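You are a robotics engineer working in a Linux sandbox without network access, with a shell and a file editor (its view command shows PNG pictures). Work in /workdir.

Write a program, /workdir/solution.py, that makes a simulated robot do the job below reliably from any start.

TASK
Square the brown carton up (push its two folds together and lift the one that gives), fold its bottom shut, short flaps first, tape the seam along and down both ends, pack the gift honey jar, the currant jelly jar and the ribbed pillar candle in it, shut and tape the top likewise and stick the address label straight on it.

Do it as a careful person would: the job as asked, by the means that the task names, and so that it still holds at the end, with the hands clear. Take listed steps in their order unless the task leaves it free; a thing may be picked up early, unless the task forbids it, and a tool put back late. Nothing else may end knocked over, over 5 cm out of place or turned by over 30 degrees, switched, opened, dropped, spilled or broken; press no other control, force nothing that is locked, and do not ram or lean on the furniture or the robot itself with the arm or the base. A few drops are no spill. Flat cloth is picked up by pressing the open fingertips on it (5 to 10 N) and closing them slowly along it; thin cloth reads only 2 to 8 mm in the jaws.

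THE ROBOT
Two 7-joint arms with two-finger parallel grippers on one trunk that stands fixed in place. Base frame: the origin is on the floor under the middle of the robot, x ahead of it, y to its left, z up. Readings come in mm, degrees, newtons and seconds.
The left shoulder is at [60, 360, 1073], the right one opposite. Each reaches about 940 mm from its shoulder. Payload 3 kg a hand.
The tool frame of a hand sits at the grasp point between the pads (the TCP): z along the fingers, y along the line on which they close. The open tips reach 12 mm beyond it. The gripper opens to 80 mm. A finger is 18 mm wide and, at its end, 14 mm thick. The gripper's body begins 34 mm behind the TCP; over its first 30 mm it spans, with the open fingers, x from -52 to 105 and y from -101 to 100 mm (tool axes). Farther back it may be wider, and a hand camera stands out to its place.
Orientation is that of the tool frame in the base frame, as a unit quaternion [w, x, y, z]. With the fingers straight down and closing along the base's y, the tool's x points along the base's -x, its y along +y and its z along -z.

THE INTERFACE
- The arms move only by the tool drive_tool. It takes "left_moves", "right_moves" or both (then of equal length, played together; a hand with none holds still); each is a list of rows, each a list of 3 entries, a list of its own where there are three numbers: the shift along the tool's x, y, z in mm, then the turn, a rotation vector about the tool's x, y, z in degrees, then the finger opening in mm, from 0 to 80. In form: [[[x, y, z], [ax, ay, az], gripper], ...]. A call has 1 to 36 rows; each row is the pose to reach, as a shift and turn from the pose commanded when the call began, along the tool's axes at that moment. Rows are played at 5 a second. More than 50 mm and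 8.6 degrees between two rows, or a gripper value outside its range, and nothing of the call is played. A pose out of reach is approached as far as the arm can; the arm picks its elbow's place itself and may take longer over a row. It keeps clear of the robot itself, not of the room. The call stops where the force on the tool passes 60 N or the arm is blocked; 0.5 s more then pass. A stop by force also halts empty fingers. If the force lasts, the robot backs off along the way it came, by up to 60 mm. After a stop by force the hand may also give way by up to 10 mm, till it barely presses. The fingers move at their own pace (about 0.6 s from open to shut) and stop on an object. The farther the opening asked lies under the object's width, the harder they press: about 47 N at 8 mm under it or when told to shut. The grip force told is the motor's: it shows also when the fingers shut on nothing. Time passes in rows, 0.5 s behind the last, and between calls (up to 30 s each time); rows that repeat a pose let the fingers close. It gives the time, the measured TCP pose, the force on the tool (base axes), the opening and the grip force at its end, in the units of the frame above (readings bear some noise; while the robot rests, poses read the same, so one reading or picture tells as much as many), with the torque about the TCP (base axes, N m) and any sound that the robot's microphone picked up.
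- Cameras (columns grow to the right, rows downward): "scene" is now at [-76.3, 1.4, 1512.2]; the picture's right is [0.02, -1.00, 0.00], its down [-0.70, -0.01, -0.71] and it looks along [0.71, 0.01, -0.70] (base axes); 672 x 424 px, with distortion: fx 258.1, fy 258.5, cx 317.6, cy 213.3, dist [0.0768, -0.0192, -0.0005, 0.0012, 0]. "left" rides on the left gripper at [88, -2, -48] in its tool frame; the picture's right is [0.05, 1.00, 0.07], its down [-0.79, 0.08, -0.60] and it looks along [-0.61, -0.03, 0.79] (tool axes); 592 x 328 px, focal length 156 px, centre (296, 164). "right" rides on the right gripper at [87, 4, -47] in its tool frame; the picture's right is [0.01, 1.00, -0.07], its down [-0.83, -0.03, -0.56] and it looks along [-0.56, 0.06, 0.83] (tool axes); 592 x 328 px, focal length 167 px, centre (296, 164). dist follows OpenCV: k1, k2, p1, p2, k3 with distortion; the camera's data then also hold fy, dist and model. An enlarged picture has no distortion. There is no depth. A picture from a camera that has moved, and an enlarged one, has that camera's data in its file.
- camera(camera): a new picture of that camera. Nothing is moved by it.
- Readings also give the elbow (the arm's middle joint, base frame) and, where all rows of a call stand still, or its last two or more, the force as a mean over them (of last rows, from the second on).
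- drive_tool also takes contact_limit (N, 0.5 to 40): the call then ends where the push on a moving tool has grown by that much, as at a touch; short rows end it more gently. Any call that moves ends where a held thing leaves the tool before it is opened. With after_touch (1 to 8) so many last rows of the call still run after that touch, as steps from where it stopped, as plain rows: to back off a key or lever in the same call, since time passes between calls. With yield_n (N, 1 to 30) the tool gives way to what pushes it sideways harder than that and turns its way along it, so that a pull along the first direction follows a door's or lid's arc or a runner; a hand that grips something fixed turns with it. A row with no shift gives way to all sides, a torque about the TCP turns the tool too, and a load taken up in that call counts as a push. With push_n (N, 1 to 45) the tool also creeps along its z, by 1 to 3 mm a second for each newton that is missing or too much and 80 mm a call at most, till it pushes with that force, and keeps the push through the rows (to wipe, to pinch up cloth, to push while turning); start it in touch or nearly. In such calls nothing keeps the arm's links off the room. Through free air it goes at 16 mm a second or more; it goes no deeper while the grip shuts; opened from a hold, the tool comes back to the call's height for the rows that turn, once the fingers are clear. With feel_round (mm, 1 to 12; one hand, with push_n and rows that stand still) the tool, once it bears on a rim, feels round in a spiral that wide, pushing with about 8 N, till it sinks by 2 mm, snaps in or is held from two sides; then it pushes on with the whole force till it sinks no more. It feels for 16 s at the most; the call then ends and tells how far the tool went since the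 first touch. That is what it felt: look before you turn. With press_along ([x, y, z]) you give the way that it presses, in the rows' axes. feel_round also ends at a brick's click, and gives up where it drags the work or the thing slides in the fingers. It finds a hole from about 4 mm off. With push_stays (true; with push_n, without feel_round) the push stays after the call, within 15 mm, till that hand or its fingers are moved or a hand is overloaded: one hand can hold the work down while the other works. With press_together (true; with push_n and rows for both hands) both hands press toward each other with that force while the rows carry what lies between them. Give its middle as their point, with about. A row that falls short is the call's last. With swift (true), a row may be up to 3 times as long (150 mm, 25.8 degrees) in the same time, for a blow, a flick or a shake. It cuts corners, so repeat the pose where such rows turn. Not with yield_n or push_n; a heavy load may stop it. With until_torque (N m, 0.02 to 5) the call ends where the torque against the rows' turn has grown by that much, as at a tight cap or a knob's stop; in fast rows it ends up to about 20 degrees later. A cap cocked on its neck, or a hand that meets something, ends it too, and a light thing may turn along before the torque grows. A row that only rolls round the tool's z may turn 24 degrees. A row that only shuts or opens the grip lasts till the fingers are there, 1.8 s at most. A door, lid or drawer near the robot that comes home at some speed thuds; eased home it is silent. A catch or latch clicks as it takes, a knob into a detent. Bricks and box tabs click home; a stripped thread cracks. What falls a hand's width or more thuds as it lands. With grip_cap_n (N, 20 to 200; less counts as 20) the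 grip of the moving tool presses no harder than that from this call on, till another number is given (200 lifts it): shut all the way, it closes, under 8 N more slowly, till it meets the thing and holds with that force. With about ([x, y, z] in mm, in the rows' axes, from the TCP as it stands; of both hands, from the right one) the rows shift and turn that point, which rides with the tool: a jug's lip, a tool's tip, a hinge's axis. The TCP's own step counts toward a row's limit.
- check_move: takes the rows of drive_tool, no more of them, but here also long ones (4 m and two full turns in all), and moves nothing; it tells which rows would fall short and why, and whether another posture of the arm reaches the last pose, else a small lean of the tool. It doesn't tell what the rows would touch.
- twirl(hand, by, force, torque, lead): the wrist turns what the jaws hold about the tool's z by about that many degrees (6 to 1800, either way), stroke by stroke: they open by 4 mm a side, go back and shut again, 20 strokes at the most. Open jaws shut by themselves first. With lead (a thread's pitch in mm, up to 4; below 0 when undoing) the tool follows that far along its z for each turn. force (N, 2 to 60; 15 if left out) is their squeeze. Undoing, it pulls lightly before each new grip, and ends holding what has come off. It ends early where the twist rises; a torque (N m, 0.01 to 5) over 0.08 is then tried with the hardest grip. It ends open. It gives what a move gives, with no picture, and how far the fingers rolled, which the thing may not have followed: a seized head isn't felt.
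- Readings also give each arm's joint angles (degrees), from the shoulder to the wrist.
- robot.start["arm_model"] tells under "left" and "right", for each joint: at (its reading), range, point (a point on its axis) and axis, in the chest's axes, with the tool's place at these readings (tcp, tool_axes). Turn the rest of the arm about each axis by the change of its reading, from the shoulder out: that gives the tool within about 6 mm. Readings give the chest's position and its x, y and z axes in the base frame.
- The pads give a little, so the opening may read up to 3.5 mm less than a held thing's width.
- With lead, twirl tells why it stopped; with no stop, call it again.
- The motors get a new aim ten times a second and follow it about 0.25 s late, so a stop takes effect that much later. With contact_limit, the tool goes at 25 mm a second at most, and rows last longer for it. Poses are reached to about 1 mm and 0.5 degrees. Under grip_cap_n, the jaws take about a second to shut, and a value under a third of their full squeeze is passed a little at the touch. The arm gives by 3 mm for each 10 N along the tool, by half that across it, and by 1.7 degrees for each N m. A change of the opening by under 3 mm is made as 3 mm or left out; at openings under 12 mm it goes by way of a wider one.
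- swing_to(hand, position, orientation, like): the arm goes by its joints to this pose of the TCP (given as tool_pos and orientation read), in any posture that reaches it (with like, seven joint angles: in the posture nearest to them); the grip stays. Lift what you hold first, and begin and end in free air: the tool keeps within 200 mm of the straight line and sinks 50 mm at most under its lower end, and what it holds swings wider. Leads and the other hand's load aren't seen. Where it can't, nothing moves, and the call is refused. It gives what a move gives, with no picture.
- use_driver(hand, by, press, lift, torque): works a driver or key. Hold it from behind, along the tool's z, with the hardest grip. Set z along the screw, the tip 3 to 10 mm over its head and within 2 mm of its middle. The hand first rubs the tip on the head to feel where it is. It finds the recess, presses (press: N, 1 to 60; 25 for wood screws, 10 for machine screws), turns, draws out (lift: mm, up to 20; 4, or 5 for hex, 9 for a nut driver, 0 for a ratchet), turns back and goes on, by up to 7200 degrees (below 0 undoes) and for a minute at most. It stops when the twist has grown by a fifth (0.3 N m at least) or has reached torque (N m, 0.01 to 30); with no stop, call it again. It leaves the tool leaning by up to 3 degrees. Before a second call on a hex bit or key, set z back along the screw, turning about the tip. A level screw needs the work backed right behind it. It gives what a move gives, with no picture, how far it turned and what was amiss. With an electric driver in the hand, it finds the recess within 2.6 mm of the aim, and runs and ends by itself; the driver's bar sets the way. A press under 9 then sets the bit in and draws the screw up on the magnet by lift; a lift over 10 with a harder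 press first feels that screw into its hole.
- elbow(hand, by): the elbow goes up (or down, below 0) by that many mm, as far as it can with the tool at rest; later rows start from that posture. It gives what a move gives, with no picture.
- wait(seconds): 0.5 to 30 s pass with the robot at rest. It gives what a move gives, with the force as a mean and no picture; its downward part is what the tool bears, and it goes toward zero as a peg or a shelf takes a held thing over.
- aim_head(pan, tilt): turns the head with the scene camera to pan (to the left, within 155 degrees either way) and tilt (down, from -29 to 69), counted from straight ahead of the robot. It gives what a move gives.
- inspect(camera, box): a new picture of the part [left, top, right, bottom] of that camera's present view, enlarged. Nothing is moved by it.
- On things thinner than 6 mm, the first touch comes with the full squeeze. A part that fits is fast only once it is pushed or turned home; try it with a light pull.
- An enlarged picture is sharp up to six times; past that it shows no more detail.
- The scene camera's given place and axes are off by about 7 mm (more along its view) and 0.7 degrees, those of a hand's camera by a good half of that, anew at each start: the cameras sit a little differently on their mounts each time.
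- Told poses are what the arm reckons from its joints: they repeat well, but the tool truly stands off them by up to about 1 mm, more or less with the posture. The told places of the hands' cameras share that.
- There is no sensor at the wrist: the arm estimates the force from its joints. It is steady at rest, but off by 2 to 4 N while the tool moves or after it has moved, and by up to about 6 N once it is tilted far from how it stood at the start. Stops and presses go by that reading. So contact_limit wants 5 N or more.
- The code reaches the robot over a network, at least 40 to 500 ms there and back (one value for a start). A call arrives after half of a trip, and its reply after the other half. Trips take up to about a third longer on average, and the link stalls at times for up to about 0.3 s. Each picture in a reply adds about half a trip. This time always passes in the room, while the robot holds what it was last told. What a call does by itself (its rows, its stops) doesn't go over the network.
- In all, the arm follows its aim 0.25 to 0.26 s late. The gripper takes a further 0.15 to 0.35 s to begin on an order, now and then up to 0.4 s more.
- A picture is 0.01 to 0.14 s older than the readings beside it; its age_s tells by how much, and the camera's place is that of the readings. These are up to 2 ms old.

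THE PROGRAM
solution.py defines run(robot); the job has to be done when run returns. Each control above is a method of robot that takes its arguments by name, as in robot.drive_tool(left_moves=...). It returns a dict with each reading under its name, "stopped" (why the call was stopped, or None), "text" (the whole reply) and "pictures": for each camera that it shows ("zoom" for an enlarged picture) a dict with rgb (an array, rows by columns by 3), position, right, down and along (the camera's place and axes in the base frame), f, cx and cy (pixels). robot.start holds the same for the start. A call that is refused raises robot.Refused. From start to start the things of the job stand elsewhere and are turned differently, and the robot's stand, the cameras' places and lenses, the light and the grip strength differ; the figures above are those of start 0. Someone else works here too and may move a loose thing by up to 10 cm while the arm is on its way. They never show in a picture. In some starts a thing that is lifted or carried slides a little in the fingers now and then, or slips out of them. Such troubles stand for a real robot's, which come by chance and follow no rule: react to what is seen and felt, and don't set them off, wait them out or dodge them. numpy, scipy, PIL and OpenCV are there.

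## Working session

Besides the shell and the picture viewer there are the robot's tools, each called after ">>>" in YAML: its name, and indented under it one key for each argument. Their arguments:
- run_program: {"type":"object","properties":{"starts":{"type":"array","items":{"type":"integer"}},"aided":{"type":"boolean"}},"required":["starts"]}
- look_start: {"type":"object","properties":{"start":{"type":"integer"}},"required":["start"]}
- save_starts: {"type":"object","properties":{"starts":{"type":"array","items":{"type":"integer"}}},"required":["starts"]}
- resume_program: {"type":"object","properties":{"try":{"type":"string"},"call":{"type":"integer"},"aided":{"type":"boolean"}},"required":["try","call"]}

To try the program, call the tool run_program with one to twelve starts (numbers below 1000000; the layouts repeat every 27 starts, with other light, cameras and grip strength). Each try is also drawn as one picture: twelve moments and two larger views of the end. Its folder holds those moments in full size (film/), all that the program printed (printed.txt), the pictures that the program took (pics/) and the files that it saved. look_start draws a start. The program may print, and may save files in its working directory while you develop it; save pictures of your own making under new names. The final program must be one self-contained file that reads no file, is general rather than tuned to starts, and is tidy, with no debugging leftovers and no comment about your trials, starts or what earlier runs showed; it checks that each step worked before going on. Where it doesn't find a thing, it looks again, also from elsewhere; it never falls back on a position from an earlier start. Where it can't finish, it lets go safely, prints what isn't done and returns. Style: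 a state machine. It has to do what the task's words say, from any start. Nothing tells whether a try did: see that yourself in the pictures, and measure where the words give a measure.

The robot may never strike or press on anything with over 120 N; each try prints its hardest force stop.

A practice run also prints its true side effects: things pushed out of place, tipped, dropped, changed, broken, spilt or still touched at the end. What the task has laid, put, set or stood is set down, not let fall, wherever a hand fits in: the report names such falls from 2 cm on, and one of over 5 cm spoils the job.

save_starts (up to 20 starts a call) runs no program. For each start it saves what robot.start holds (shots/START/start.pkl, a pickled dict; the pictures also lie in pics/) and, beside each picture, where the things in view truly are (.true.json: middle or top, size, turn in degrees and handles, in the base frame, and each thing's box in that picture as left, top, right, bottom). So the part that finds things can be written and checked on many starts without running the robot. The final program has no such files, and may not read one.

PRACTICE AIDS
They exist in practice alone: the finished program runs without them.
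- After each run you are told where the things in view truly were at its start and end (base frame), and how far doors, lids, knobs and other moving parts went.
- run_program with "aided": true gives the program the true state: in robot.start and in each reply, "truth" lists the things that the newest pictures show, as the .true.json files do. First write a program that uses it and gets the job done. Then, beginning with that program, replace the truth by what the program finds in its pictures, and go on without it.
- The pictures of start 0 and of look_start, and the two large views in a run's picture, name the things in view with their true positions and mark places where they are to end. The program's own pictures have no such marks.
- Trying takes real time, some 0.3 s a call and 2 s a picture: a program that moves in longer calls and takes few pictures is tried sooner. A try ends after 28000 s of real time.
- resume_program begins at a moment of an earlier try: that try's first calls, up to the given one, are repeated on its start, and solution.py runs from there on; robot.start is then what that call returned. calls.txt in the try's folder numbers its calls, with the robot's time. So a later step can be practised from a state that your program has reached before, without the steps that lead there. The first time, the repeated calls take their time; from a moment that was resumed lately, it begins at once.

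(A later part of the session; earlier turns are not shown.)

```bash
cd /workdir/dev && cat src/10_base.py src/20_arm.py src/30_bot.py src/35_things.py
```

```text
"""Sets a flat carton up, tapes its bottom, packs three goods, tapes its top and labels it.

The job is a state machine (class Job). Lengths are in mm, angles in degrees, forces in N,
places in the robot's base frame.
"""
import math
from collections import Counter
from contextlib import suppress
from dataclasses import dataclass, replace
from functools import cached_property
from itertools import islice, permutations, product

import cv2
import numpy as np
from scipy import ndimage
from scipy.optimize import least_squares
from scipy.spatial.transform import Rotation

HANDS = ("left", "right")
X, Y, Z = np.eye(3)


class Trouble(Exception):
    """A step did not go as it should."""


def require(condition, complaint):
    if not condition:
        raise Trouble(complaint)


# ---------------------------------------------------------------- geometry

def vec(*values):
    return np.array(values, float)


def norm(v):
    return float(np.linalg.norm(v))


def unit(v):
    return np.asarray(v, float) / norm(v)


def sin(angle):
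    return math.sin(math.radians(angle))


def cos(angle):
    return math.cos(math.radians(angle))


def heading(angle):
    """The level unit vector at this azimuth."""
    return vec(cos(angle), sin(angle), 0)


def azimuth(v):
    return math.degrees(math.atan2(v[1], v[0]))


def wrap(angle, period=360):
    return (angle + period / 2) % period - period / 2


def turn(axis, angle):
    return Rotation.from_rotvec(unit(axis) * angle, degrees=True).as_matrix()


def turn_between(a, b):
    """The rotation vector, in the axes of a, that turns a into b."""
    return Rotation.from_matrix(a.T @ b).as_rotvec(degrees=True)


def axes(z, x=None, y=None):
    """Tool axes with this z, and with x or y as near to the given one as can be."""
    z = unit(z)
    if x is None:
        x = np.cross(y, z)
    x = unit(x - z * (x @ z))
    return np.column_stack([x, np.cross(z, x), z])


def leaning(toward, angle):
    """The fingers' direction when the back of the hand leans toward a level direction."""
    return -Z * cos(angle) - toward * sin(angle)


@dataclass(frozen=True, eq=False)
class Pose:
    """Place and axes of a hand's grasp point, and its finger opening."""
    p: np.ndarray
    R: np.ndarray
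    gap: float

    @staticmethod
    def touching(point, R, spot, gap):
        """The pose that puts a spot of the hand, given in tool axes, on a point."""
        return Pose(point - R @ np.asarray(spot, float), R, gap)

    def by(self, shift):
        return replace(self, p=self.p + shift)

    def up(self, height):
        return self.by(Z * height)

    def jaws(self, gap):
        return replace(self, gap=gap)

    def turned(self, rotation, about):
        return Pose(about + rotation @ (self.p - about), rotation @ self.R, self.gap)

    def toward(self, other, share):
        step = Rotation.from_rotvec(turn_between(self.R, other.R) * share, degrees=True)
        return Pose(self.p + (other.p - self.p) * share, self.R @ step.as_matrix(), other.gap)

    def steps_to(self, other, length, angle):
        need = max(norm(other.p - self.p) / length, norm(turn_between(self.R, other.R)) / angle)
        return max(1, math.ceil(need - 1e-6))


# ---------------------------------------------------------------- arm postures

HAND_BALLS = np.array([[0, 0, -238, 52], [0, 0, -185, 50], [0, 0, -130, 48], [0, -68, -115, 26], [0, -72, -65, 32],
                       [0, -25, -65, 34], [0, 25, -65, 34], [0, 72, -65, 32], [93, 0, -66, 24],
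                       [50, 0, -90, 15], [0, 0, -15, 25]], float)
FOREARM_BALLS = np.array([[-310, 0, 60], [-235, 0, 60], [-180, 50, 50], [-125, 85, 32], [-65, 90, 34],
                          [0, 72, 60], [0, 0, 55]], float)
TRUNK_BALLS = np.array([[-40, 0, 800, 190], [-40, 0, 950, 190], [-40, 0, 1100, 190],
                        [-60, 0, 1300, 110], [-76, 0, 1480, 130]], float)
LIMB, LIMB_AND_WRIST = slice(0, 9), slice(0, 11)
AMPLE = 22


def clearance(a, b):
    """The least distance between two sets of balls (x, y, z, radius)."""
    apart = np.linalg.norm(a[..., :, None, :3] - b[..., None, :, :3], axis=-1)
    return (apart - a[..., :, None, 3] - b[..., None, :, 3]).min((-1, -2))


class Arm:
    """Kinematics of one arm, for many postures (rows of joint angles) at once."""

    def __init__(self, model, chest, chest_axes):
        to_base = np.array(chest_axes, float)
        self.at = np.array(model["at"], float)
        self.low, self.high = np.array(model["range"], float).T
        self.points = np.array(model["point"]) @ to_base + chest
        self.axes = np.array([unit(a) for a in model["axis"]]) @ to_base
        self.tcp = np.array(model["tcp"]) @ to_base + chest
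        tool = np.array(model["tool_axes"]) @ to_base
        self.tool = axes(tool[2], x=tool[0])
        self.skew = np.array([np.cross(np.eye(3), a) for a in self.axes])

    def forward(self, q):
        a = np.radians(q - self.at)[..., None, None]
        joints = np.eye(3) + np.sin(a) * self.skew + (1 - np.cos(a)) * (self.skew @ self.skew)
        R, t = np.broadcast_to(np.eye(3), (len(q), 3, 3)), np.zeros((len(q), 3))
        points, pins = [], []
        for i in range(7):
            points.append(R @ self.points[i] + t)
            pins.append(R @ self.axes[i])
            R = R @ joints[:, i]
            t = points[-1] - R @ self.points[i]
        return R @ self.tcp + t, R @ self.tool, np.stack(points, 1), np.stack(pins, 1)

    def solve(self, q, pose, rounds=3):
        """Goes to a pose by the least joint motion, as the robot's own control does."""
        for _ in range(rounds):
            p, R, points, pins = self.forward(q)
            twist = Rotation.from_matrix(pose.R @ R.transpose(0, 2, 1)).as_rotvec()
            miss = np.c_[pose.p - p, 300 * twist]
            J = np.concatenate([np.cross(pins, p[:, None] - points), 300 * pins], 2)
            normal = J.transpose(0, 2, 1) @ J + 100 * np.eye(6)
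            step = np.degrees(J @ np.linalg.solve(normal, miss[..., None]))[..., 0]
            step *= (20 / np.maximum(20, np.abs(step).max(1)))[:, None]
            q = np.clip(q + step, self.low, self.high)
        return q, np.linalg.norm(miss, axis=1)

    def postures(self, pose, near):
        """Many postures that reach a pose; the first comes from the posture near."""
        q = self.at + np.random.default_rng(0).normal(0, 1, (70, 7)) * [50, 35, 60, 25, 80, 35, 80]
        q, miss = self.solve(np.clip(np.vstack([near, q]), self.low + 5, self.high - 5), pose, 30)
        return q[miss < 1]

    def balls(self, q):
        """Balls that cover elbow, forearm and hand."""
        shape = q.shape[:-1]
        p, R, points, pins = self.forward(q.reshape(-1, 7))
        elbow, wrist = points[:, 3], points[:, 5]
        outward = pins[:, 4] * np.sign(((wrist - elbow) * pins[:, 4]).sum(1, keepdims=True))
        centres = [elbow + pins[:, 3] * aside for aside in (-50, 50)]
        centres += [wrist + outward * along + pins[:, 5] * aside for along, aside, _ in FOREARM_BALLS]
        centres += [p + R @ ball[:3] for ball in HAND_BALLS]
        radii = np.broadcast_to(np.r_[60, 60, FOREARM_BALLS[:, 2], HAND_BALLS[:, 3]], (len(p), len(centres)))
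        return np.dstack([np.stack(centres, 1), radii]).reshape(*shape, -1, 4)

    def follow(self, q, path, floor):
        """Joint tracks along a path, and how far each stays from limits, trunk and table."""
        track, margin = [q], np.full(len(q), np.inf)
        for a, b in zip(path[:1] + path, path):
            count = a.steps_to(b, 35, 9)
            for i in range(1, count + 1):
                q, miss = self.solve(q, a.toward(b, i / count))
                spare = np.minimum(np.minimum(q - self.low, self.high - q).min(1), q[:, 3] - 28)
                margin = np.minimum(margin, np.where(miss > 3, -miss, spare))
            track.append(q)
        track = np.stack(track[1:], 1)
        limb = self.balls(track)[:, :, LIMB]
        room = np.minimum(clearance(limb, TRUNK_BALLS), (limb[..., 2] - limb[..., 3]).min(2) - floor)
        return track, np.minimum(margin, room.min(1) / 2)


# ---------------------------------------------------------------- moving the robot

PARKED = {"left": Pose(vec(400, 450, 1300), axes(-Z, y=Y), 80),
          "right": Pose(vec(400, -450, 1300), axes(-Z, y=Y), 80)}


@dataclass
class Plan:
    """Paths for one or both hands, and the postures to begin them in."""
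    margin: float
    paths: dict
    postures: dict
    choice: int


class Bot:
    """Drives the hands through poses of the base frame."""

    def __init__(self, robot):
        self.robot = robot
        self.now = dict(robot.start)
        self.arms = {}
        self.aim = {}
        self.floor = 800.0
        for hand in HANDS:
            self.arms[hand] = Arm(robot.start["arm_model"][hand], np.array(self.now["chest position"]),
                                  self.now["chest axes"])
            self.aim[hand] = self.pose(hand)
        self.home = {hand: self.joints(hand) for hand in HANDS}

    def call(self, name, **arguments):
        try:
            reply = getattr(self.robot, name)(**arguments)
        except self.robot.Refused as refusal:
            raise Trouble(f"the robot refused {name}: {refusal}") from None
        self.now.update(reply)
        return reply

    def pose(self, hand):
        w, x, y, z = self.now[hand + "_orientation"]
        return Pose(vec(*self.now[hand + "_tool_pos"]), Rotation.from_quat([x, y, z, w]).as_matrix(),
                    float(np.clip(self.gap(hand), 0, 80)))

    def gap(self, hand):
        return self.now[hand + "_finger_gap"]

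    def force(self, hand):
        return vec(*self.now[hand + "_force"])

    def torque(self, hand):
        return vec(*self.now[hand + "_torque"])

    def joints(self, hand):
        return vec(*self.now[hand + "_joint angles"])

    def settle(self, hand):
        """Takes the hand to be where it is measured; true while it bears on nothing."""
        self.aim[hand] = self.pose(hand).jaws(self.aim[hand].gap)

    def move(self, step=40.0, angle=7.5, hold=0, **arguments):
        """Plays the paths given as left= and right= together. Tells whether a touch ended them."""
        paths = {hand: arguments.pop(hand) for hand in HANDS if hand in arguments}
        rows = {hand: [self.aim[hand]] for hand in paths}
        for i in range(max(len(path) for path in paths.values())):
            legs = {hand: (rows[hand][-1], path[min(i, len(path) - 1)]) for hand, path in paths.items()}
            count = max(a.steps_to(b, step, angle) for a, b in legs.values())
            for hand, (a, b) in legs.items():
                rows[hand] += [a.toward(b, k / count) for k in range(1, count + 1)]
        rows = {hand: poses[1:] + poses[-1:] * hold for hand, poses in rows.items()}
        while any(rows.values()):
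            count = min(36, *(len(poses) for poses in rows.values()))
            while any(self._turned_far(hand, poses[:count]) for hand, poses in rows.items()):
                count -= 1
            if self._play({hand: poses[:count] for hand, poses in rows.items()}, arguments):
                return True
            rows = {hand: poses[count:] for hand, poses in rows.items()}
        return False

    def _turned_far(self, hand, poses):
        return any(norm(turn_between(self.aim[hand].R, pose.R)) > 160 for pose in poses)

    def _play(self, rows, options):
        moves = {}
        for hand, poses in rows.items():
            start = self.aim[hand]
            moves[hand + "_moves"] = [[(start.R.T @ (pose.p - start.p)).tolist(),
                                       turn_between(start.R, pose.R).tolist(), float(pose.gap)]
                                      for pose in poses]
        stopped = self.call("drive_tool", **moves, **options)["stopped"]
        for hand, poses in rows.items():
            self.aim[hand] = poses[-1]
        short = [hand for hand in rows if self.pose(hand).steps_to(self.aim[hand], 25, 9) > 1]
        if stopped or short:
            for hand in HANDS if stopped else rows:
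                self.settle(hand)
        if short and not stopped:
            raise Trouble(f"the {short[0]} hand fell short")
        if stopped and "as much as was asked" not in stopped:
            raise Trouble(stopped)
        return bool(stopped)

    def go(self, hand, *path, **options):
        return self.move(**{hand: list(path)}, **options)

    def both(self, pairs, **options):
        """Plays pairs (left pose, right pose), in which None holds still."""
        paths = {}
        for hand, poses in zip(HANDS, zip(*pairs)):
            if any(poses):
                last = self.aim[hand]
                paths[hand] = [last := pose or last for pose in poses]
        return self.move(**paths, **options)

    def gently(self, pairs, limit=26):
        """Plays pairs slowly, and gives up where a hand meets more resistance than limit."""
        if self.both(pairs, step=10, hold=2, contact_limit=limit):
            raise Trouble("a hand met something in its way")

    def shift(self, hand, by, **options):
        return self.go(hand, self.aim[hand].by(by), **options)

    def jaws(self, hand, gap, **options):
        self.go(hand, self.aim[hand].jaws(gap), hold=4, **options)

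    def touch(self, hand, by, limit=5):
        """Feels its way along a shift till it touches something. Tells whether it did."""
        return self.shift(hand, by, step=3, contact_limit=limit)

    def bear(self, hand, push):
        """Presses down on what the hand already touches, till it does so with this force."""
        for _ in range(5):
            missing = push - self.force(hand)[2]
            if abs(missing) < 4:
                return
            self.shift(hand, -Z * np.clip(0.35 * missing, -4, 6), step=3, hold=2)
        raise Trouble(f"the {hand} hand finds nothing firm to press on")

    def aloft(self, hand, pose):
        """A pose above this one, nearer to the shoulder and clear of the other hand, from where the arm can swing."""
        shoulder = self.arms[hand].points[1]
        out = (pose.p - shoulder) * vec(1, 1, 0)
        p = pose.p - out * max(0.0, 1 - 580 / norm(out))
        y = max(p[1], 120) if hand == "left" else min(p[1], -230)
        return replace(pose, p=vec(p[0], y, max(p[2], self.floor + 270)))

    def plan(self, choices, staying=(), loads=None):
        """The best of several ways {hand: path}, whose paths run side by side.

        The hands named in staying keep their posture; loads holds balls that ride on a hand.
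        """
        best = Plan(-np.inf, {}, {}, -1)
        for choice, paths in enumerate(choices):
            paths = {hand: [self.aim[hand] if hand in staying else self.aloft(hand, path[0])] + path
                     for hand, path in paths.items()}
            tried = {hand: self._candidates(hand, path, hand in staying, (loads or {}).get(hand))
                     for hand, path in paths.items()}
            if any(len(margin) == 0 for _, margin, _, _ in tried.values()):
                continue
            if len(tried) == 1:
                (hand, (postures, margin, effort, _)), = tried.items()
                i = np.argmax(margin - effort)
                plan = Plan(margin[i], paths, {hand: postures[i]}, choice)
            else:
                (ql, ml, el, bl), (qr, mr, er, br) = tried["left"], tried["right"]
                apart = np.minimum(clearance(bl[:, None, :, LIMB_AND_WRIST], br[None]),
                                   clearance(bl[:, None], br[None, :, :, LIMB_AND_WRIST]))
                margin = np.minimum(np.minimum(ml[:, None], mr[None]), (apart.min(2) - 2) / 2)
                score = margin + 0.2 * (ml[:, None] + mr[None]) - el[:, None] - er[None]
                i, j = np.unravel_index(np.argmax(score), score.shape)
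                plan = Plan(margin[i, j], paths, {"left": ql[i], "right": qr[j]}, choice)
            if plan.margin > best.margin + 1:
                best = plan
            if best.margin >= 0.75 * AMPLE:
                break
        return best

    def _candidates(self, hand, path, stays, load):
        arm, q = self.arms[hand], self.joints(hand)
        postures = q[None] if stays else arm.postures(path[0], q)
        if len(postures) == 0:
            return postures, [], [], []
        track, margin = arm.follow(postures, path, self.floor)
        margin = np.minimum(margin, AMPLE)
        effort = np.abs(postures - q) @ vec(1, 1, 1, 1, 1, 1, 0.3) / 80
        keep = []
        for i in np.argsort(effort - margin):
            if len(keep) < 20 and all(np.abs(postures[i] - postures[k]).max() > 9 for k in keep):
                keep.append(i)
        balls = arm.balls(track[keep])
        if load is not None:
            riding = np.array([np.c_[pose.p + load[:, :3] @ pose.R.T, load[:, 3]] for pose in path])
            balls = np.concatenate([balls, np.broadcast_to(riding, (len(keep), *riding.shape))], 2)
        return postures[keep], margin[keep], effort[keep], balls

    def swing(self, hand, pose, posture):
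        """Goes by the joints to a pose high in free air."""
        if abs(pose.gap - self.aim[hand].gap) > 2:
            self.go(hand, self.aim[hand].jaws(pose.gap))
        x, y, z, w = Rotation.from_matrix(pose.R).as_quat().tolist()
        reply = self.call("swing_to", hand=hand, position=pose.p.tolist(), orientation=[w, x, y, z],
                          like=posture.tolist())
        self.settle(hand)
        if reply["stopped"]:
            raise Trouble(reply["stopped"])

    def begin(self, scripts, staying=(), loads=None):
        """Picks the script that the arms can follow best, takes its postures, and gives it."""
        plan = self.plan([lanes(script) for script in scripts], staying, loads)
        if plan.margin < 0:
            raise Trouble("the arms cannot reach the work")
        for hand, path in plan.paths.items():
            if hand not in staying:
                self.swing(hand, path[0], plan.postures[hand])
        return scripts[plan.choice]

    def park(self, *hands):
        """Takes the hands up from the work, and then out of the head camera's view."""
        hands = [hand for hand in hands or HANDS if norm(self.aim[hand].p - PARKED[hand].p) > 20]
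        if hands:
            self.move(**{hand: [self.aloft(hand, self.aim[hand])] for hand in hands})
        for hand in hands:
            self.swing(hand, PARKED[hand].jaws(self.aim[hand].gap), self.home[hand])


# ---------------------------------------------------------------- the things of the job

CARD = 3.7
HALF_LENGTH, HALF_WIDTH = 113.6, 83.0
SHORT_HINGE, LONG_HINGE = (110.0, 44.0), (79.6, 48.0)
FLAP = 82.0
LID = 51.5
ON_FLAPS, ON_BOTTOM = 128.5, 50.5
FINGER_END, FINGER_HALF_WIDTH, FINGER_THICKNESS = 12.0, 9.0, 14.0
WALLS = NEAR, FAR, LEFT, RIGHT = (-1, 0), (1, 0), (0, 1), (0, -1)


@dataclass(frozen=True, eq=False)
class Box:
    """The carton: the middle of its walls, the way its seam runs (u, away from the robot), its corner angle."""
    c: np.ndarray
    yaw: float
    corner: float = 90.0

    @property
    def u(self):
        return heading(self.yaw)

    @property
    def v(self):
        return heading(self.yaw + 90)

    def at(self, along=0.0, across=0.0, up=0.0):
        return self.c + self.u * along + heading(self.yaw + self.corner) * across + Z * up

    def out(self, side):
        """The outward normal of a wall."""
        return side[0] * heading(self.yaw + self.corner - 90) + side[1] * self.v

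    def on_flap(self, side, angle, reach, face=CARD, aside=0.0):
        """A point of a wall's upper flap, when that is folded inward by angle; face is 0 on its inside."""
        if side[0]:
            hinge = self.at(side[0] * SHORT_HINGE[0], aside, SHORT_HINGE[1])
        else:
            hinge = self.at(aside, side[1] * LONG_HINGE[0], LONG_HINGE[1])
        out = self.out(side)
        return hinge + (Z * cos(angle) - out * sin(angle)) * reach + (out * cos(angle) + Z * sin(angle)) * face


@dataclass(frozen=True)
class Good:
    """A thing to pack: the radius and height of its round top, and the height at which it is gripped."""
    name: str
    radius: float
    top: float
    grip: float


GOODS = HONEY, JELLY, CANDLE = (Good("honey jar", 22, 70, 66), Good("jelly jar", 22, 70, 66),
                                Good("pillar candle", 23.5, 55, 56))
LABEL_HALF_LENGTH, LABEL_HALF_WIDTH, LABEL_HEIGHT = 57.0, 38.0, 75.5
GUN_HUB, GUN_HANDLE = (37, 8, 53), (-88, -18, 29)
```

```bash
cd /workdir/dev && cat src/40_vision.py src/45_eyes.py
```

```text
# ---------------------------------------------------------------- pictures

class View:
    """An enlarged picture, with its camera's place put right by a mount error (turn and shift in its own axes)."""

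    def __init__(self, picture, mount):
        told = np.column_stack([picture["right"], picture["down"], picture["along"]])
        self.picture = picture
        self.axes = told @ Rotation.from_rotvec(mount[:3], degrees=True).as_matrix()
        self.eye = vec(*picture["position"]) + told @ mount[3:]
        self.focal, self.centre = picture["f"], vec(picture["cx"] - 0.5, picture["cy"] - 0.5)

    @cached_property
    def logs(self):
        """Logarithms of the colours: their differences do not depend on the light."""
        return np.log(cv2.GaussianBlur(np.float32(self.picture["rgb"]), (0, 0), 0.7) + 10)

    def pixel(self, points):
        seen = (points - self.eye) @ self.axes
        return seen[..., :2] / np.maximum(seen[..., 2:], 1) * self.focal + self.centre

    def shows(self, points):
        pixels = self.pixel(points)
        return ((pixels > 1) & (pixels < np.array(self.logs.shape[1::-1]) - 2)).all(-1)

    def at_pixels(self, pixels):
        where = [pixels[..., 1], pixels[..., 0]]
        return np.stack([ndimage.map_coordinates(self.logs[..., i], where, order=1, mode="nearest") for i in range(3)], -1)

    def colour(self, points):
        return self.at_pixels(self.pixel(points))

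    def onto(self, points, height):
        """Moves points along their lines of sight to this height."""
        sight = points - self.eye
        return self.eye + sight * (height - self.eye[2]) / sight[..., 2:]


def grid(middle, half, step):
    """Level points around a middle, as an array of rows (x) by columns (y)."""
    x, y = (np.arange(-h, h + step / 2, step) for h in np.broadcast_to(half, 2))
    return middle + x[:, None, None] * X + y[None, :, None] * Y


def ring(angles):
    return np.array([heading(angle) for angle in angles])


def contrast(a, b, faint=0.08):
    """How clearly two colours differ, from 0 to 1."""
    step = np.linalg.norm(a - b, axis=-1) ** 2
    return step / (step + faint ** 2)


def hue(colour):
    """From 0 for red to 1 for yellow; not a number where the colour is pale."""
    r, g, b = np.moveaxis(np.exp(colour), -1, 0)
    return (g - b) / np.where(r > 1.9 * np.minimum(g, b), np.maximum(r - b, 1), np.nan)


def is_red(colour):
    return hue(colour) < 0.3


def is_yellow(colour):
    return hue(colour) > 0.5


def broad(mask, radius):
    """The parts of a mask that a disc of this radius fits into."""
    disc = cv2.getStructuringElement(cv2.MORPH_ELLIPSE, (2 * round(radius) + 1,) * 2)
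    return cv2.morphologyEx(np.uint8(mask), cv2.MORPH_OPEN, disc)


def patches(mask, points, least):
    """The points of each connected patch of a mask, the largest first."""
    labels, count = ndimage.label(mask)
    sizes = np.bincount(labels.ravel())
    return [points[labels == i] for i in sorted(range(1, count + 1), key=lambda i: -sizes[i]) if sizes[i] >= least]


def rectangle(points):
    """Middle, direction, length and width of the least rectangle around level points."""
    (x, y), (a, b), angle = cv2.minAreaRect(np.float32(points[:, :2]))
    return vec(x, y, points[0, 2]), wrap(angle if a > b else angle + 90, 180), max(a, b), min(a, b)


def finger_pixels(view, pose, doubt):
    """Where the ends of a hand's white fingers are, and the pixels that show them."""
    def marks(side, spots):
        return np.array([pose.p + pose.R @ vec(FINGER_HALF_WIDTH, side * (pose.gap / 2 + y), z) for y, z in spots])

    heights = (-4, -1, 2, 5, 8)
    pairs = [((10.2, z), (7.6, z)) for z in heights] + [((12.6, z), (15.4, z)) for z in heights]
    pairs += [((y, 9.2), (y, 12.2)) for y in (10.4, 11, 11.6, 12.2)]

    def match(side, shifts):
        inner, outer = (view.at_pixels(view.pixel(marks(side, spots)) + shifts[:, None]).min(-1) for spots in zip(*pairs))
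        return np.tanh(0.6 * (inner - outer)).mean(1)

    scale = view.focal / ((pose.p - view.eye) @ view.axes[:, 2])
    shifts = grid(np.zeros(3), doubt, doubt / 45).reshape(-1, 3)[:, :2] * scale
    common = shifts[np.argmax(match(1, shifts) + match(-1, shifts))]
    shifts = common + grid(np.zeros(3), 5, 0.2).reshape(-1, 3)[:, :2] * scale
    sightings = []
    for side in (1, -1):
        score, end = match(side, shifts), marks(side, [(11.4, 6)])[0]
        if score.max() > 0.25:
            sightings.append((end, view.pixel(end) + shifts[score.argmax()]))
    return sightings


def round_tops(view, places, radius, coloured, least):
    """Those of the places that are the top of a plain coloured cylinder, the clearest first."""
    places = places.reshape(-1, 3)
    spokes = ring(range(0, 360, 12))
    places = places[coloured(view.colour(places[:, None] + spokes[::6] * radius * 0.6)).all(1) & view.shows(places)]
    places = places[coloured(view.colour(places[:, None] + spokes * (radius - 3) - 8 * Z)).mean(1) > 0.92]
    inside = view.colour(places[:, None] + spokes * radius * 0.75)
    plain = 1 - contrast(inside, np.median(inside, 1, keepdims=True), 0.5).mean(1)
    rim = contrast(*(view.colour(places[:, None] + spokes * (radius + off)) for off in (-1.3, 1.3)), 0.2)
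    away = (places - view.eye)[:, :2] @ spokes[:, :2].T
    score, found = plain * (rim * np.where(away > 0, 1.6, 0.4)).mean(1), []
    for i in np.argsort(-score)[:(score > least).sum()]:
        if all(norm(places[i] - other) > 2.1 * radius for other in found):
            found.append(places[i])
    return found


def has_neck(view, top):
    """Whether the colour changes down the side under a round top, as on a jar but not on a candle."""
    sides = top + ring(azimuth(view.eye - top) + np.arange(-60, 61, 15)) * 22
    red = view.colour(sides[:, None] - np.arange(6, 27)[:, None] * Z)[..., 0]
    return np.sort(np.ptp(red, axis=1))[:5].mean() > 0.15


# ---------------------------------------------------------------- fitting the carton to a picture

def slabs(box, upper, lower):
    """Walls and flaps of an upright carton, each as a corner and three edges; upper and lower are flap angles."""
    parts = []
    for wall, up, down in zip(WALLS, upper, lower):
        half, rim = (LONG_HINGE[0], SHORT_HINGE[1]) if wall[0] else (SHORT_HINGE[0], LONG_HINGE[1])
        for angle, length, width, mirror in ((0, -2 * rim, half, 1), (up, FLAP - 1, half - 3, 1), (down, FLAP - 1, half - 3, -1)):
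            spots = ((0, 0, -width), (length, 0, -width), (0, 0, width), (0, CARD, -width))
            corner, *ends = ((box.on_flap(wall, angle, *spot) - box.c) * vec(1, 1, mirror) for spot in spots)
            parts.append([box.c + corner, *(end - corner for end in ends)])
    return np.array(parts)


def lying_slabs(box):
    """The same of a carton that lies on a long wall, whose middle is box.c."""
    tube = Box(heading(box.corner) * LONG_HINGE[0] + Y * CARD, 0, box.corner)
    parts = slabs(tube, [0] * 4, [0] * 4) @ np.array([box.u, Z, -box.v])
    parts[:, 0] += box.c
    return parts


EDGE_MARKS = np.array([[(1, t, end, face), (0, 1, 0, 0)] for t in np.linspace(0.08, 0.92, 7) for end in (0, 1) for face in (0, 1)]
                      + [[(1, end, t, face), (0, 0, 1, 0)] for t in np.linspace(0.05, 0.95, 10) for end in (0, 1) for face in (0, 1)])


def edge_marks(parts):
    """Points on the edges of slabs, and the directions of those edges."""
    return np.einsum("mek,skx->esmx", EDGE_MARKS, parts).reshape(2, -1, 3)


def hidden(points, eye, parts, balls):
    """Which points lie behind slabs or balls."""
    sight = eye - points
    sight /= np.linalg.norm(sight, axis=1, keepdims=True)
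    to_slab = np.linalg.inv(parts[:, 1:])
    start, way = (points - parts[:, :1]) @ to_slab, sight @ to_slab + 1e-12
    low, high = -start / way, (1 - start) / way
    inside = np.maximum(low, high).min(2) - np.maximum(np.minimum(low, high).max(2), 0)
    aside = np.linalg.norm(np.cross(balls[:, None, :3] - points, sight), axis=2)
    return (inside > 0.3).any(0) | (aside < balls[:, 3:]).any(0)


def fit_slabs(view, shape, guess, doubt, balls):
    """The figures near guess for which the edges of shape(figures) lie on edges of the picture, and how well they do."""
    random, span = np.random.default_rng(0), np.arange(-70, 70.1, 0.5)
    figures, spread = vec(*guess), np.diag(doubt) ** 2
    for blur in (5, 2.5, 1.2, 0.6):
        points, along = edge_marks(shape(figures))
        shown = ~hidden(points, view.eye, shape(figures), balls) & view.shows(points)
        if shown.sum() < 60:
            return figures, 0.0
        pixels = view.pixel(points[shown])
        along = view.pixel(points[shown] + 0.01 * along[shown]) - pixels
        along /= np.linalg.norm(along, axis=1, keepdims=True)
        normal = along[:, ::-1] * (1, -1)
        lines = pixels[:, None] + span[:, None] * normal[:, None]
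        colours = np.mean([view.at_pixels(lines + along[:, None] * off) for off in (-3, 0, 3)], 0)
        edge = contrast(np.roll(colours, 2, 1), np.roll(colours, -2, 1), 0.15)
        edge[:, :3] = edge[:, -3:] = 0
        edge = np.sqrt(edge) * (edge == ndimage.maximum_filter1d(edge, 3, 1))
        fading = -0.5 * (np.arange(-6 * blur // 1, 6 * blur + 1) / (2 * blur)) ** 2
        near_edge = np.exp(ndimage.grey_dilation(np.log(edge + 1e-3), structure=fading[None]))
        slopes = np.array([((view.pixel(edge_marks(shape(figures + 0.1 * step))[0][shown]) - pixels) * normal).sum(1) / 0.1
                           for step in np.eye(len(figures))])
        start = figures
        for _ in range(4):
            tries = random.multivariate_normal(figures, spread, 1500)
            columns = np.clip(np.rint(2 * (tries - start) @ slopes).astype(int) + len(span) // 2, 0, len(span) - 1)
            score = near_edge[np.arange(len(pixels)), columns].mean(1)
            best = tries[np.argsort(0.001 * (((tries - guess) / doubt) ** 2).sum(1) - score)[:60]]
            figures, spread = best[:20].mean(0), 1.3 * np.cov(best.T) + np.diag(doubt) ** 2 * (0.01 * blur) ** 2
    return figures, float(score.max())


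# ---------------------------------------------------------------- finding things

BENCH, BENCH_HALF = vec(720, -170, 0), (270, 720)
TABLE_TOP = 32.0
MOUNT_DOUBT = vec(0.7, 0.7, 0.7, 6, 6, 9)


class Eyes:
    """Finds the things of the job. Each finder raises Trouble where it does not see its thing."""

    def __init__(self, bot):
        self.bot = bot
        self.mounts = {camera: np.zeros(6) for camera in ("scene", *HANDS)}
        self.lenses = {camera: {**bot.now["pictures"][camera], "rgb": None} for camera in self.mounts}
        self.sizes = {camera: vec(*bot.now["pictures"][camera]["rgb"].shape[1::-1]) for camera in self.mounts}
        self.held_at = {hand: bot.pose(hand) for hand in HANDS}
        self.table = 750.0

    def look(self, middle, half, camera="scene", height=0.0):
        """An enlarged picture of the room around a point."""
        corners = middle + np.array(list(product((-1, 1), repeat=3))) * (*np.broadcast_to(half, 2), height)
        if camera in HANDS:
            now, then = self.bot.pose(camera), self.held_at[camera]
            corners = then.p + (corners - now.p) @ now.R @ then.R.T
        size = self.sizes[camera]
        pixels = np.clip(View(self.lenses[camera], self.mounts[camera]).pixel(corners), 0, size)
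        extent = size * np.clip(((np.ptp(pixels, axis=0) + 8) / size).max(), 1 / 6, 1)
        low = np.clip((pixels.min(0) + pixels.max(0) - extent) / 2, 0, size - extent)
        reply = self.bot.call("inspect", camera=camera, box=[int(edge) for edge in (*low, *(low + extent))])
        return View(reply["pictures"]["zoom"], self.mounts[camera])

    def overview(self):
        return self.look(BENCH + Z * self.table, BENCH_HALF)

    def sight_fingers(self, camera, hand):
        pose = self.bot.pose(hand)
        view = self.look(pose.p, 100 if camera == "scene" else (12, 55), camera, 15)
        return [(view.picture, *seen) for seen in finger_pixels(view, pose, 45 if camera == "scene" else 14)]

    def calibrate(self, camera, sightings):
        """Finds how a camera truly sits, from where it saw fingers. Tells how many of the sightings agree."""
        def misses(mount):
            views = [View(picture, mount) for picture, _, _ in sightings]
            return np.concatenate([(view.pixel(point) - pixel) * norm(point - view.eye) / view.focal / 0.6
                                   for view, (_, point, pixel) in zip(views, sightings)] + [mount / MOUNT_DOUBT])

        found = least_squares(misses, np.zeros(6), loss="soft_l1", f_scale=2)
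        self.mounts[camera] = found.x
        return int((np.abs(found.fun[:-6]).reshape(-1, 2).max(1) < 5).sum())

    def arm_balls(self):
        return np.vstack([self.bot.arms[hand].balls(self.bot.joints(hand)) for hand in HANDS])

    def flat_carton(self, view):
        """Roughly where the flat carton lies: the best oblong of its size that is warmer in colour than its surround."""
        points = grid(BENCH + Z * (self.table + 8), (330, 720), 4)
        colour = view.colour(points)
        warmth = np.float32(1.5 * colour[..., 0] - colour[..., 2])
        rise = np.stack(np.gradient(cv2.GaussianBlur(warmth, (0, 0), 1.5)), -1)
        best = (0.25, None)
        for yaw in range(-180, 0, 3):
            box, sides = Box(np.zeros(3), yaw), []
            for out, along, reach, length in ((box.u, box.v, 188, 125), (box.v, box.u, 128, 185)):
                for sign in (1, -1):
                    line = np.zeros((121, 121), np.float32)
                    ends = [tuple(int(round(c)) for c in 60 + (sign * out * reach + along * end)[1::-1] / 4) for end in (-length, length)]
                    cv2.line(line, *ends, 1)
                    sides.append(cv2.filter2D(np.tanh(-sign * rise @ out[:2] / 0.05), -1, line / line.sum()))
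            score = (np.mean(sides, 0) + np.min(sides, 0)) / 2 * (np.abs(points[..., 0] - BENCH[0]) < 200)
            if score.max() > best[0]:
                best = (score.max(), Box(points.reshape(-1, 3)[score.argmax()] - box.u * 80 - Z * 8, yaw, 2))
        if best[1] is None:
            raise Trouble("the flat carton is not to be seen")
        return best[1]

    def lying_carton(self, guess, doubt=(10, 10, 2, 0.1)):
        def box(figures):
            return Box(vec(*figures[:2], self.table), *figures[2:])

        view = self.look(guess.at(80 * cos(guess.corner)) + Z * 80 * sin(guess.corner), (190, 215), height=50 * sin(guess.corner))
        figures, fit = fit_slabs(view, lambda figures: lying_slabs(box(figures)), (*guess.c[:2], guess.yaw, guess.corner),
                                 doubt, self.arm_balls())
        if fit < 0.3:
            raise Trouble("the carton does not lie where it should")
        return box(figures)

    def upright_carton(self, guess, flaps, doubts):
        """The carton and the angles of its upper flaps, which are expected near flaps."""
        def box(figures):
            return Box(vec(*figures[:2], guess.c[2]), *figures[2:4])

        lower = [0 if guess.c[2] > self.table + 100 else 90] * 4
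        view = self.look(guess.at(up=20 - 20 * cos(lower[0])), (150, 200), height=100)
        figures, fit = fit_slabs(view, lambda figures: slabs(box(figures), figures[4:], lower),
                                 (*guess.c[:2], guess.yaw, guess.corner, *flaps), (9, 9, 2.5, 2, *doubts), self.arm_balls())
        if fit < 0.3:
            raise Trouble("the carton does not stand where it should")
        return box(figures), figures[4:]

    def table_edge(self, view, flat):
        """The table's front edge, as a Box on it whose u points over the table."""
        def change(edge, height):
            colour = view.colour(edge.at(up=height) + depths[:, None, None] * edge.u + np.arange(-450, 450, 10)[:, None] * edge.v)
            return contrast(np.median(colour[:-3] - colour[3:], 1), 0, 0.15)

        depths, edges = np.arange(0, -230, -2.0), []
        for yaw in np.arange(-20, 20.1, 0.5):
            edge = Box(flat.at(80) - X * 70, yaw)
            score = change(edge, 0) + change(edge, -TABLE_TOP)
            edges.append((score.max(), Box(edge.at(depths[score.argmax()] - 3), yaw)))
        score, edge = max(edges, key=lambda found: found[0])
        if score < 0.4:
            raise Trouble("the table's edge is not to be seen")
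        return edge

    def label(self, view):
        """The address label on its feeder: a light oblong of its size with a dark surround."""
        def oblongs(view, points, level, step):
            light = broad(ndimage.binary_fill_holes(view.colour(points).min(-1) > level), 9 / step)
            for patch in patches(light, points, 7000 / step ** 2):
                middle, yaw, length, width = rectangle(patch)
                if abs(length / 2 - LABEL_HALF_LENGTH) < 6 and abs(width / 2 - LABEL_HALF_WIDTH) < 5:
                    yield Box(middle, yaw)

        def rim(view, label, wider):
            return np.median(np.exp(view.colour(np.array([
                label.at(along, side * (LABEL_HALF_WIDTH + wider)) for side in (-1, 1) for along in range(-50, 51, 10)])).min(-1)))

        points = grid(BENCH + vec(60, 0, self.table + LABEL_HEIGHT), BENCH_HALF, 2)
        for level in np.arange(4.0, 5.3, 0.2):
            for rough in oblongs(view, points, level, 2):
                if rim(view, rough, -5) > 1.7 * rim(view, rough, 10):
                    close = self.look(rough.c, 90)
                    level = math.log((rim(close, rough, -4) + rim(close, rough, 10)) / 2)
                    for label in oblongs(close, grid(rough.c, 85, 0.5), level, 0.5):
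                        return label
        raise Trouble("the address label is not to be seen")

    def gun(self, view, middle, half, step):
        """The tape gun, by its red hub and handle; u runs from the handle to the roller."""
        points = grid(vec(*middle[:2], self.table + GUN_HUB[2]), half, step)
        red = broad(is_red(view.colour(points)) & view.shows(points), 5 / step)
        parts = [rectangle(patch) for patch in patches(red, points, 1500 / step ** 2)]
        stem = np.subtract(GUN_HUB, GUN_HANDLE)
        for (hub, _, across, narrow), (handle, _, length, _) in permutations(parts, 2):
            way = hub - view.onto(handle, self.table + GUN_HANDLE[2])
            if 42 < narrow <= across < 90 and 90 < length < 180 and abs(norm(way) - norm(stem)) < 30:
                yaw = azimuth(way) - math.degrees(math.asin(stem[1] / norm(way[:2])))
                return Box(hub - turn(Z, yaw) @ GUN_HUB, yaw)
        raise Trouble("the tape gun is not to be seen")

    def likenesses(self, view, good, middle, half, least):
        """Where things with this good's top stand, within half of a middle that lies on the same level."""
        def tops(around, half, step, least):
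            return round_tops(view, grid(around, half, step), good.radius, is_red if good is JELLY else is_yellow, least)

        return [tops(top, 2, 0.5, 0)[0] - Z * good.top for top in tops(middle + Z * good.top, half, 1.5, least)]

    def good(self, view, good, middle, half):
        """Where the head camera sees a good."""
        for place in self.likenesses(view, good, middle, half, 0.5):
            if has_neck(view, place + Z * good.top) != (good is CANDLE):
                return place
        raise Trouble(f"the {good.name} is not to be seen")

    def good_below(self, hand, good, middle, half, others=()):
        """Where a hand's camera sees a good; others are the places of other goods."""
        view = self.look(middle + Z * good.top, 100, hand)
        for place in self.likenesses(view, good, middle, 18, 0.4) or self.likenesses(view, good, middle, half, 0.5):
            if all(norm(place - other) > 38 for other in others):
                return place
        raise Trouble(f"the {good.name} is not to be seen from the {hand} hand")

    def bare_places(self, view, edge, start):
        """Places with bare table all round: nothing there crosses the grain, which runs along the edge."""
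        step = 3
        across = (start - edge.c) @ edge.v + np.arange(0, 700, step)
        points = edge.c + np.arange(6, 330, step)[:, None, None] * edge.u + across[:, None] * edge.v
        colour = view.colour(points)
        bare = (np.linalg.norm(np.roll(colour, 1, 1) - np.roll(colour, -1, 1), axis=2) < 0.17) & view.shows(points)
        room = ndimage.distance_transform_edt(np.pad(bare, 1))[1:-1, 1:-1] * step
        pieces, _ = ndimage.label(room > 12)
        on_table = np.isin(pieces, pieces[:, :300 // step]) & (room > 42)
        return points[::4, ::4][on_table[::4, ::4]]
```

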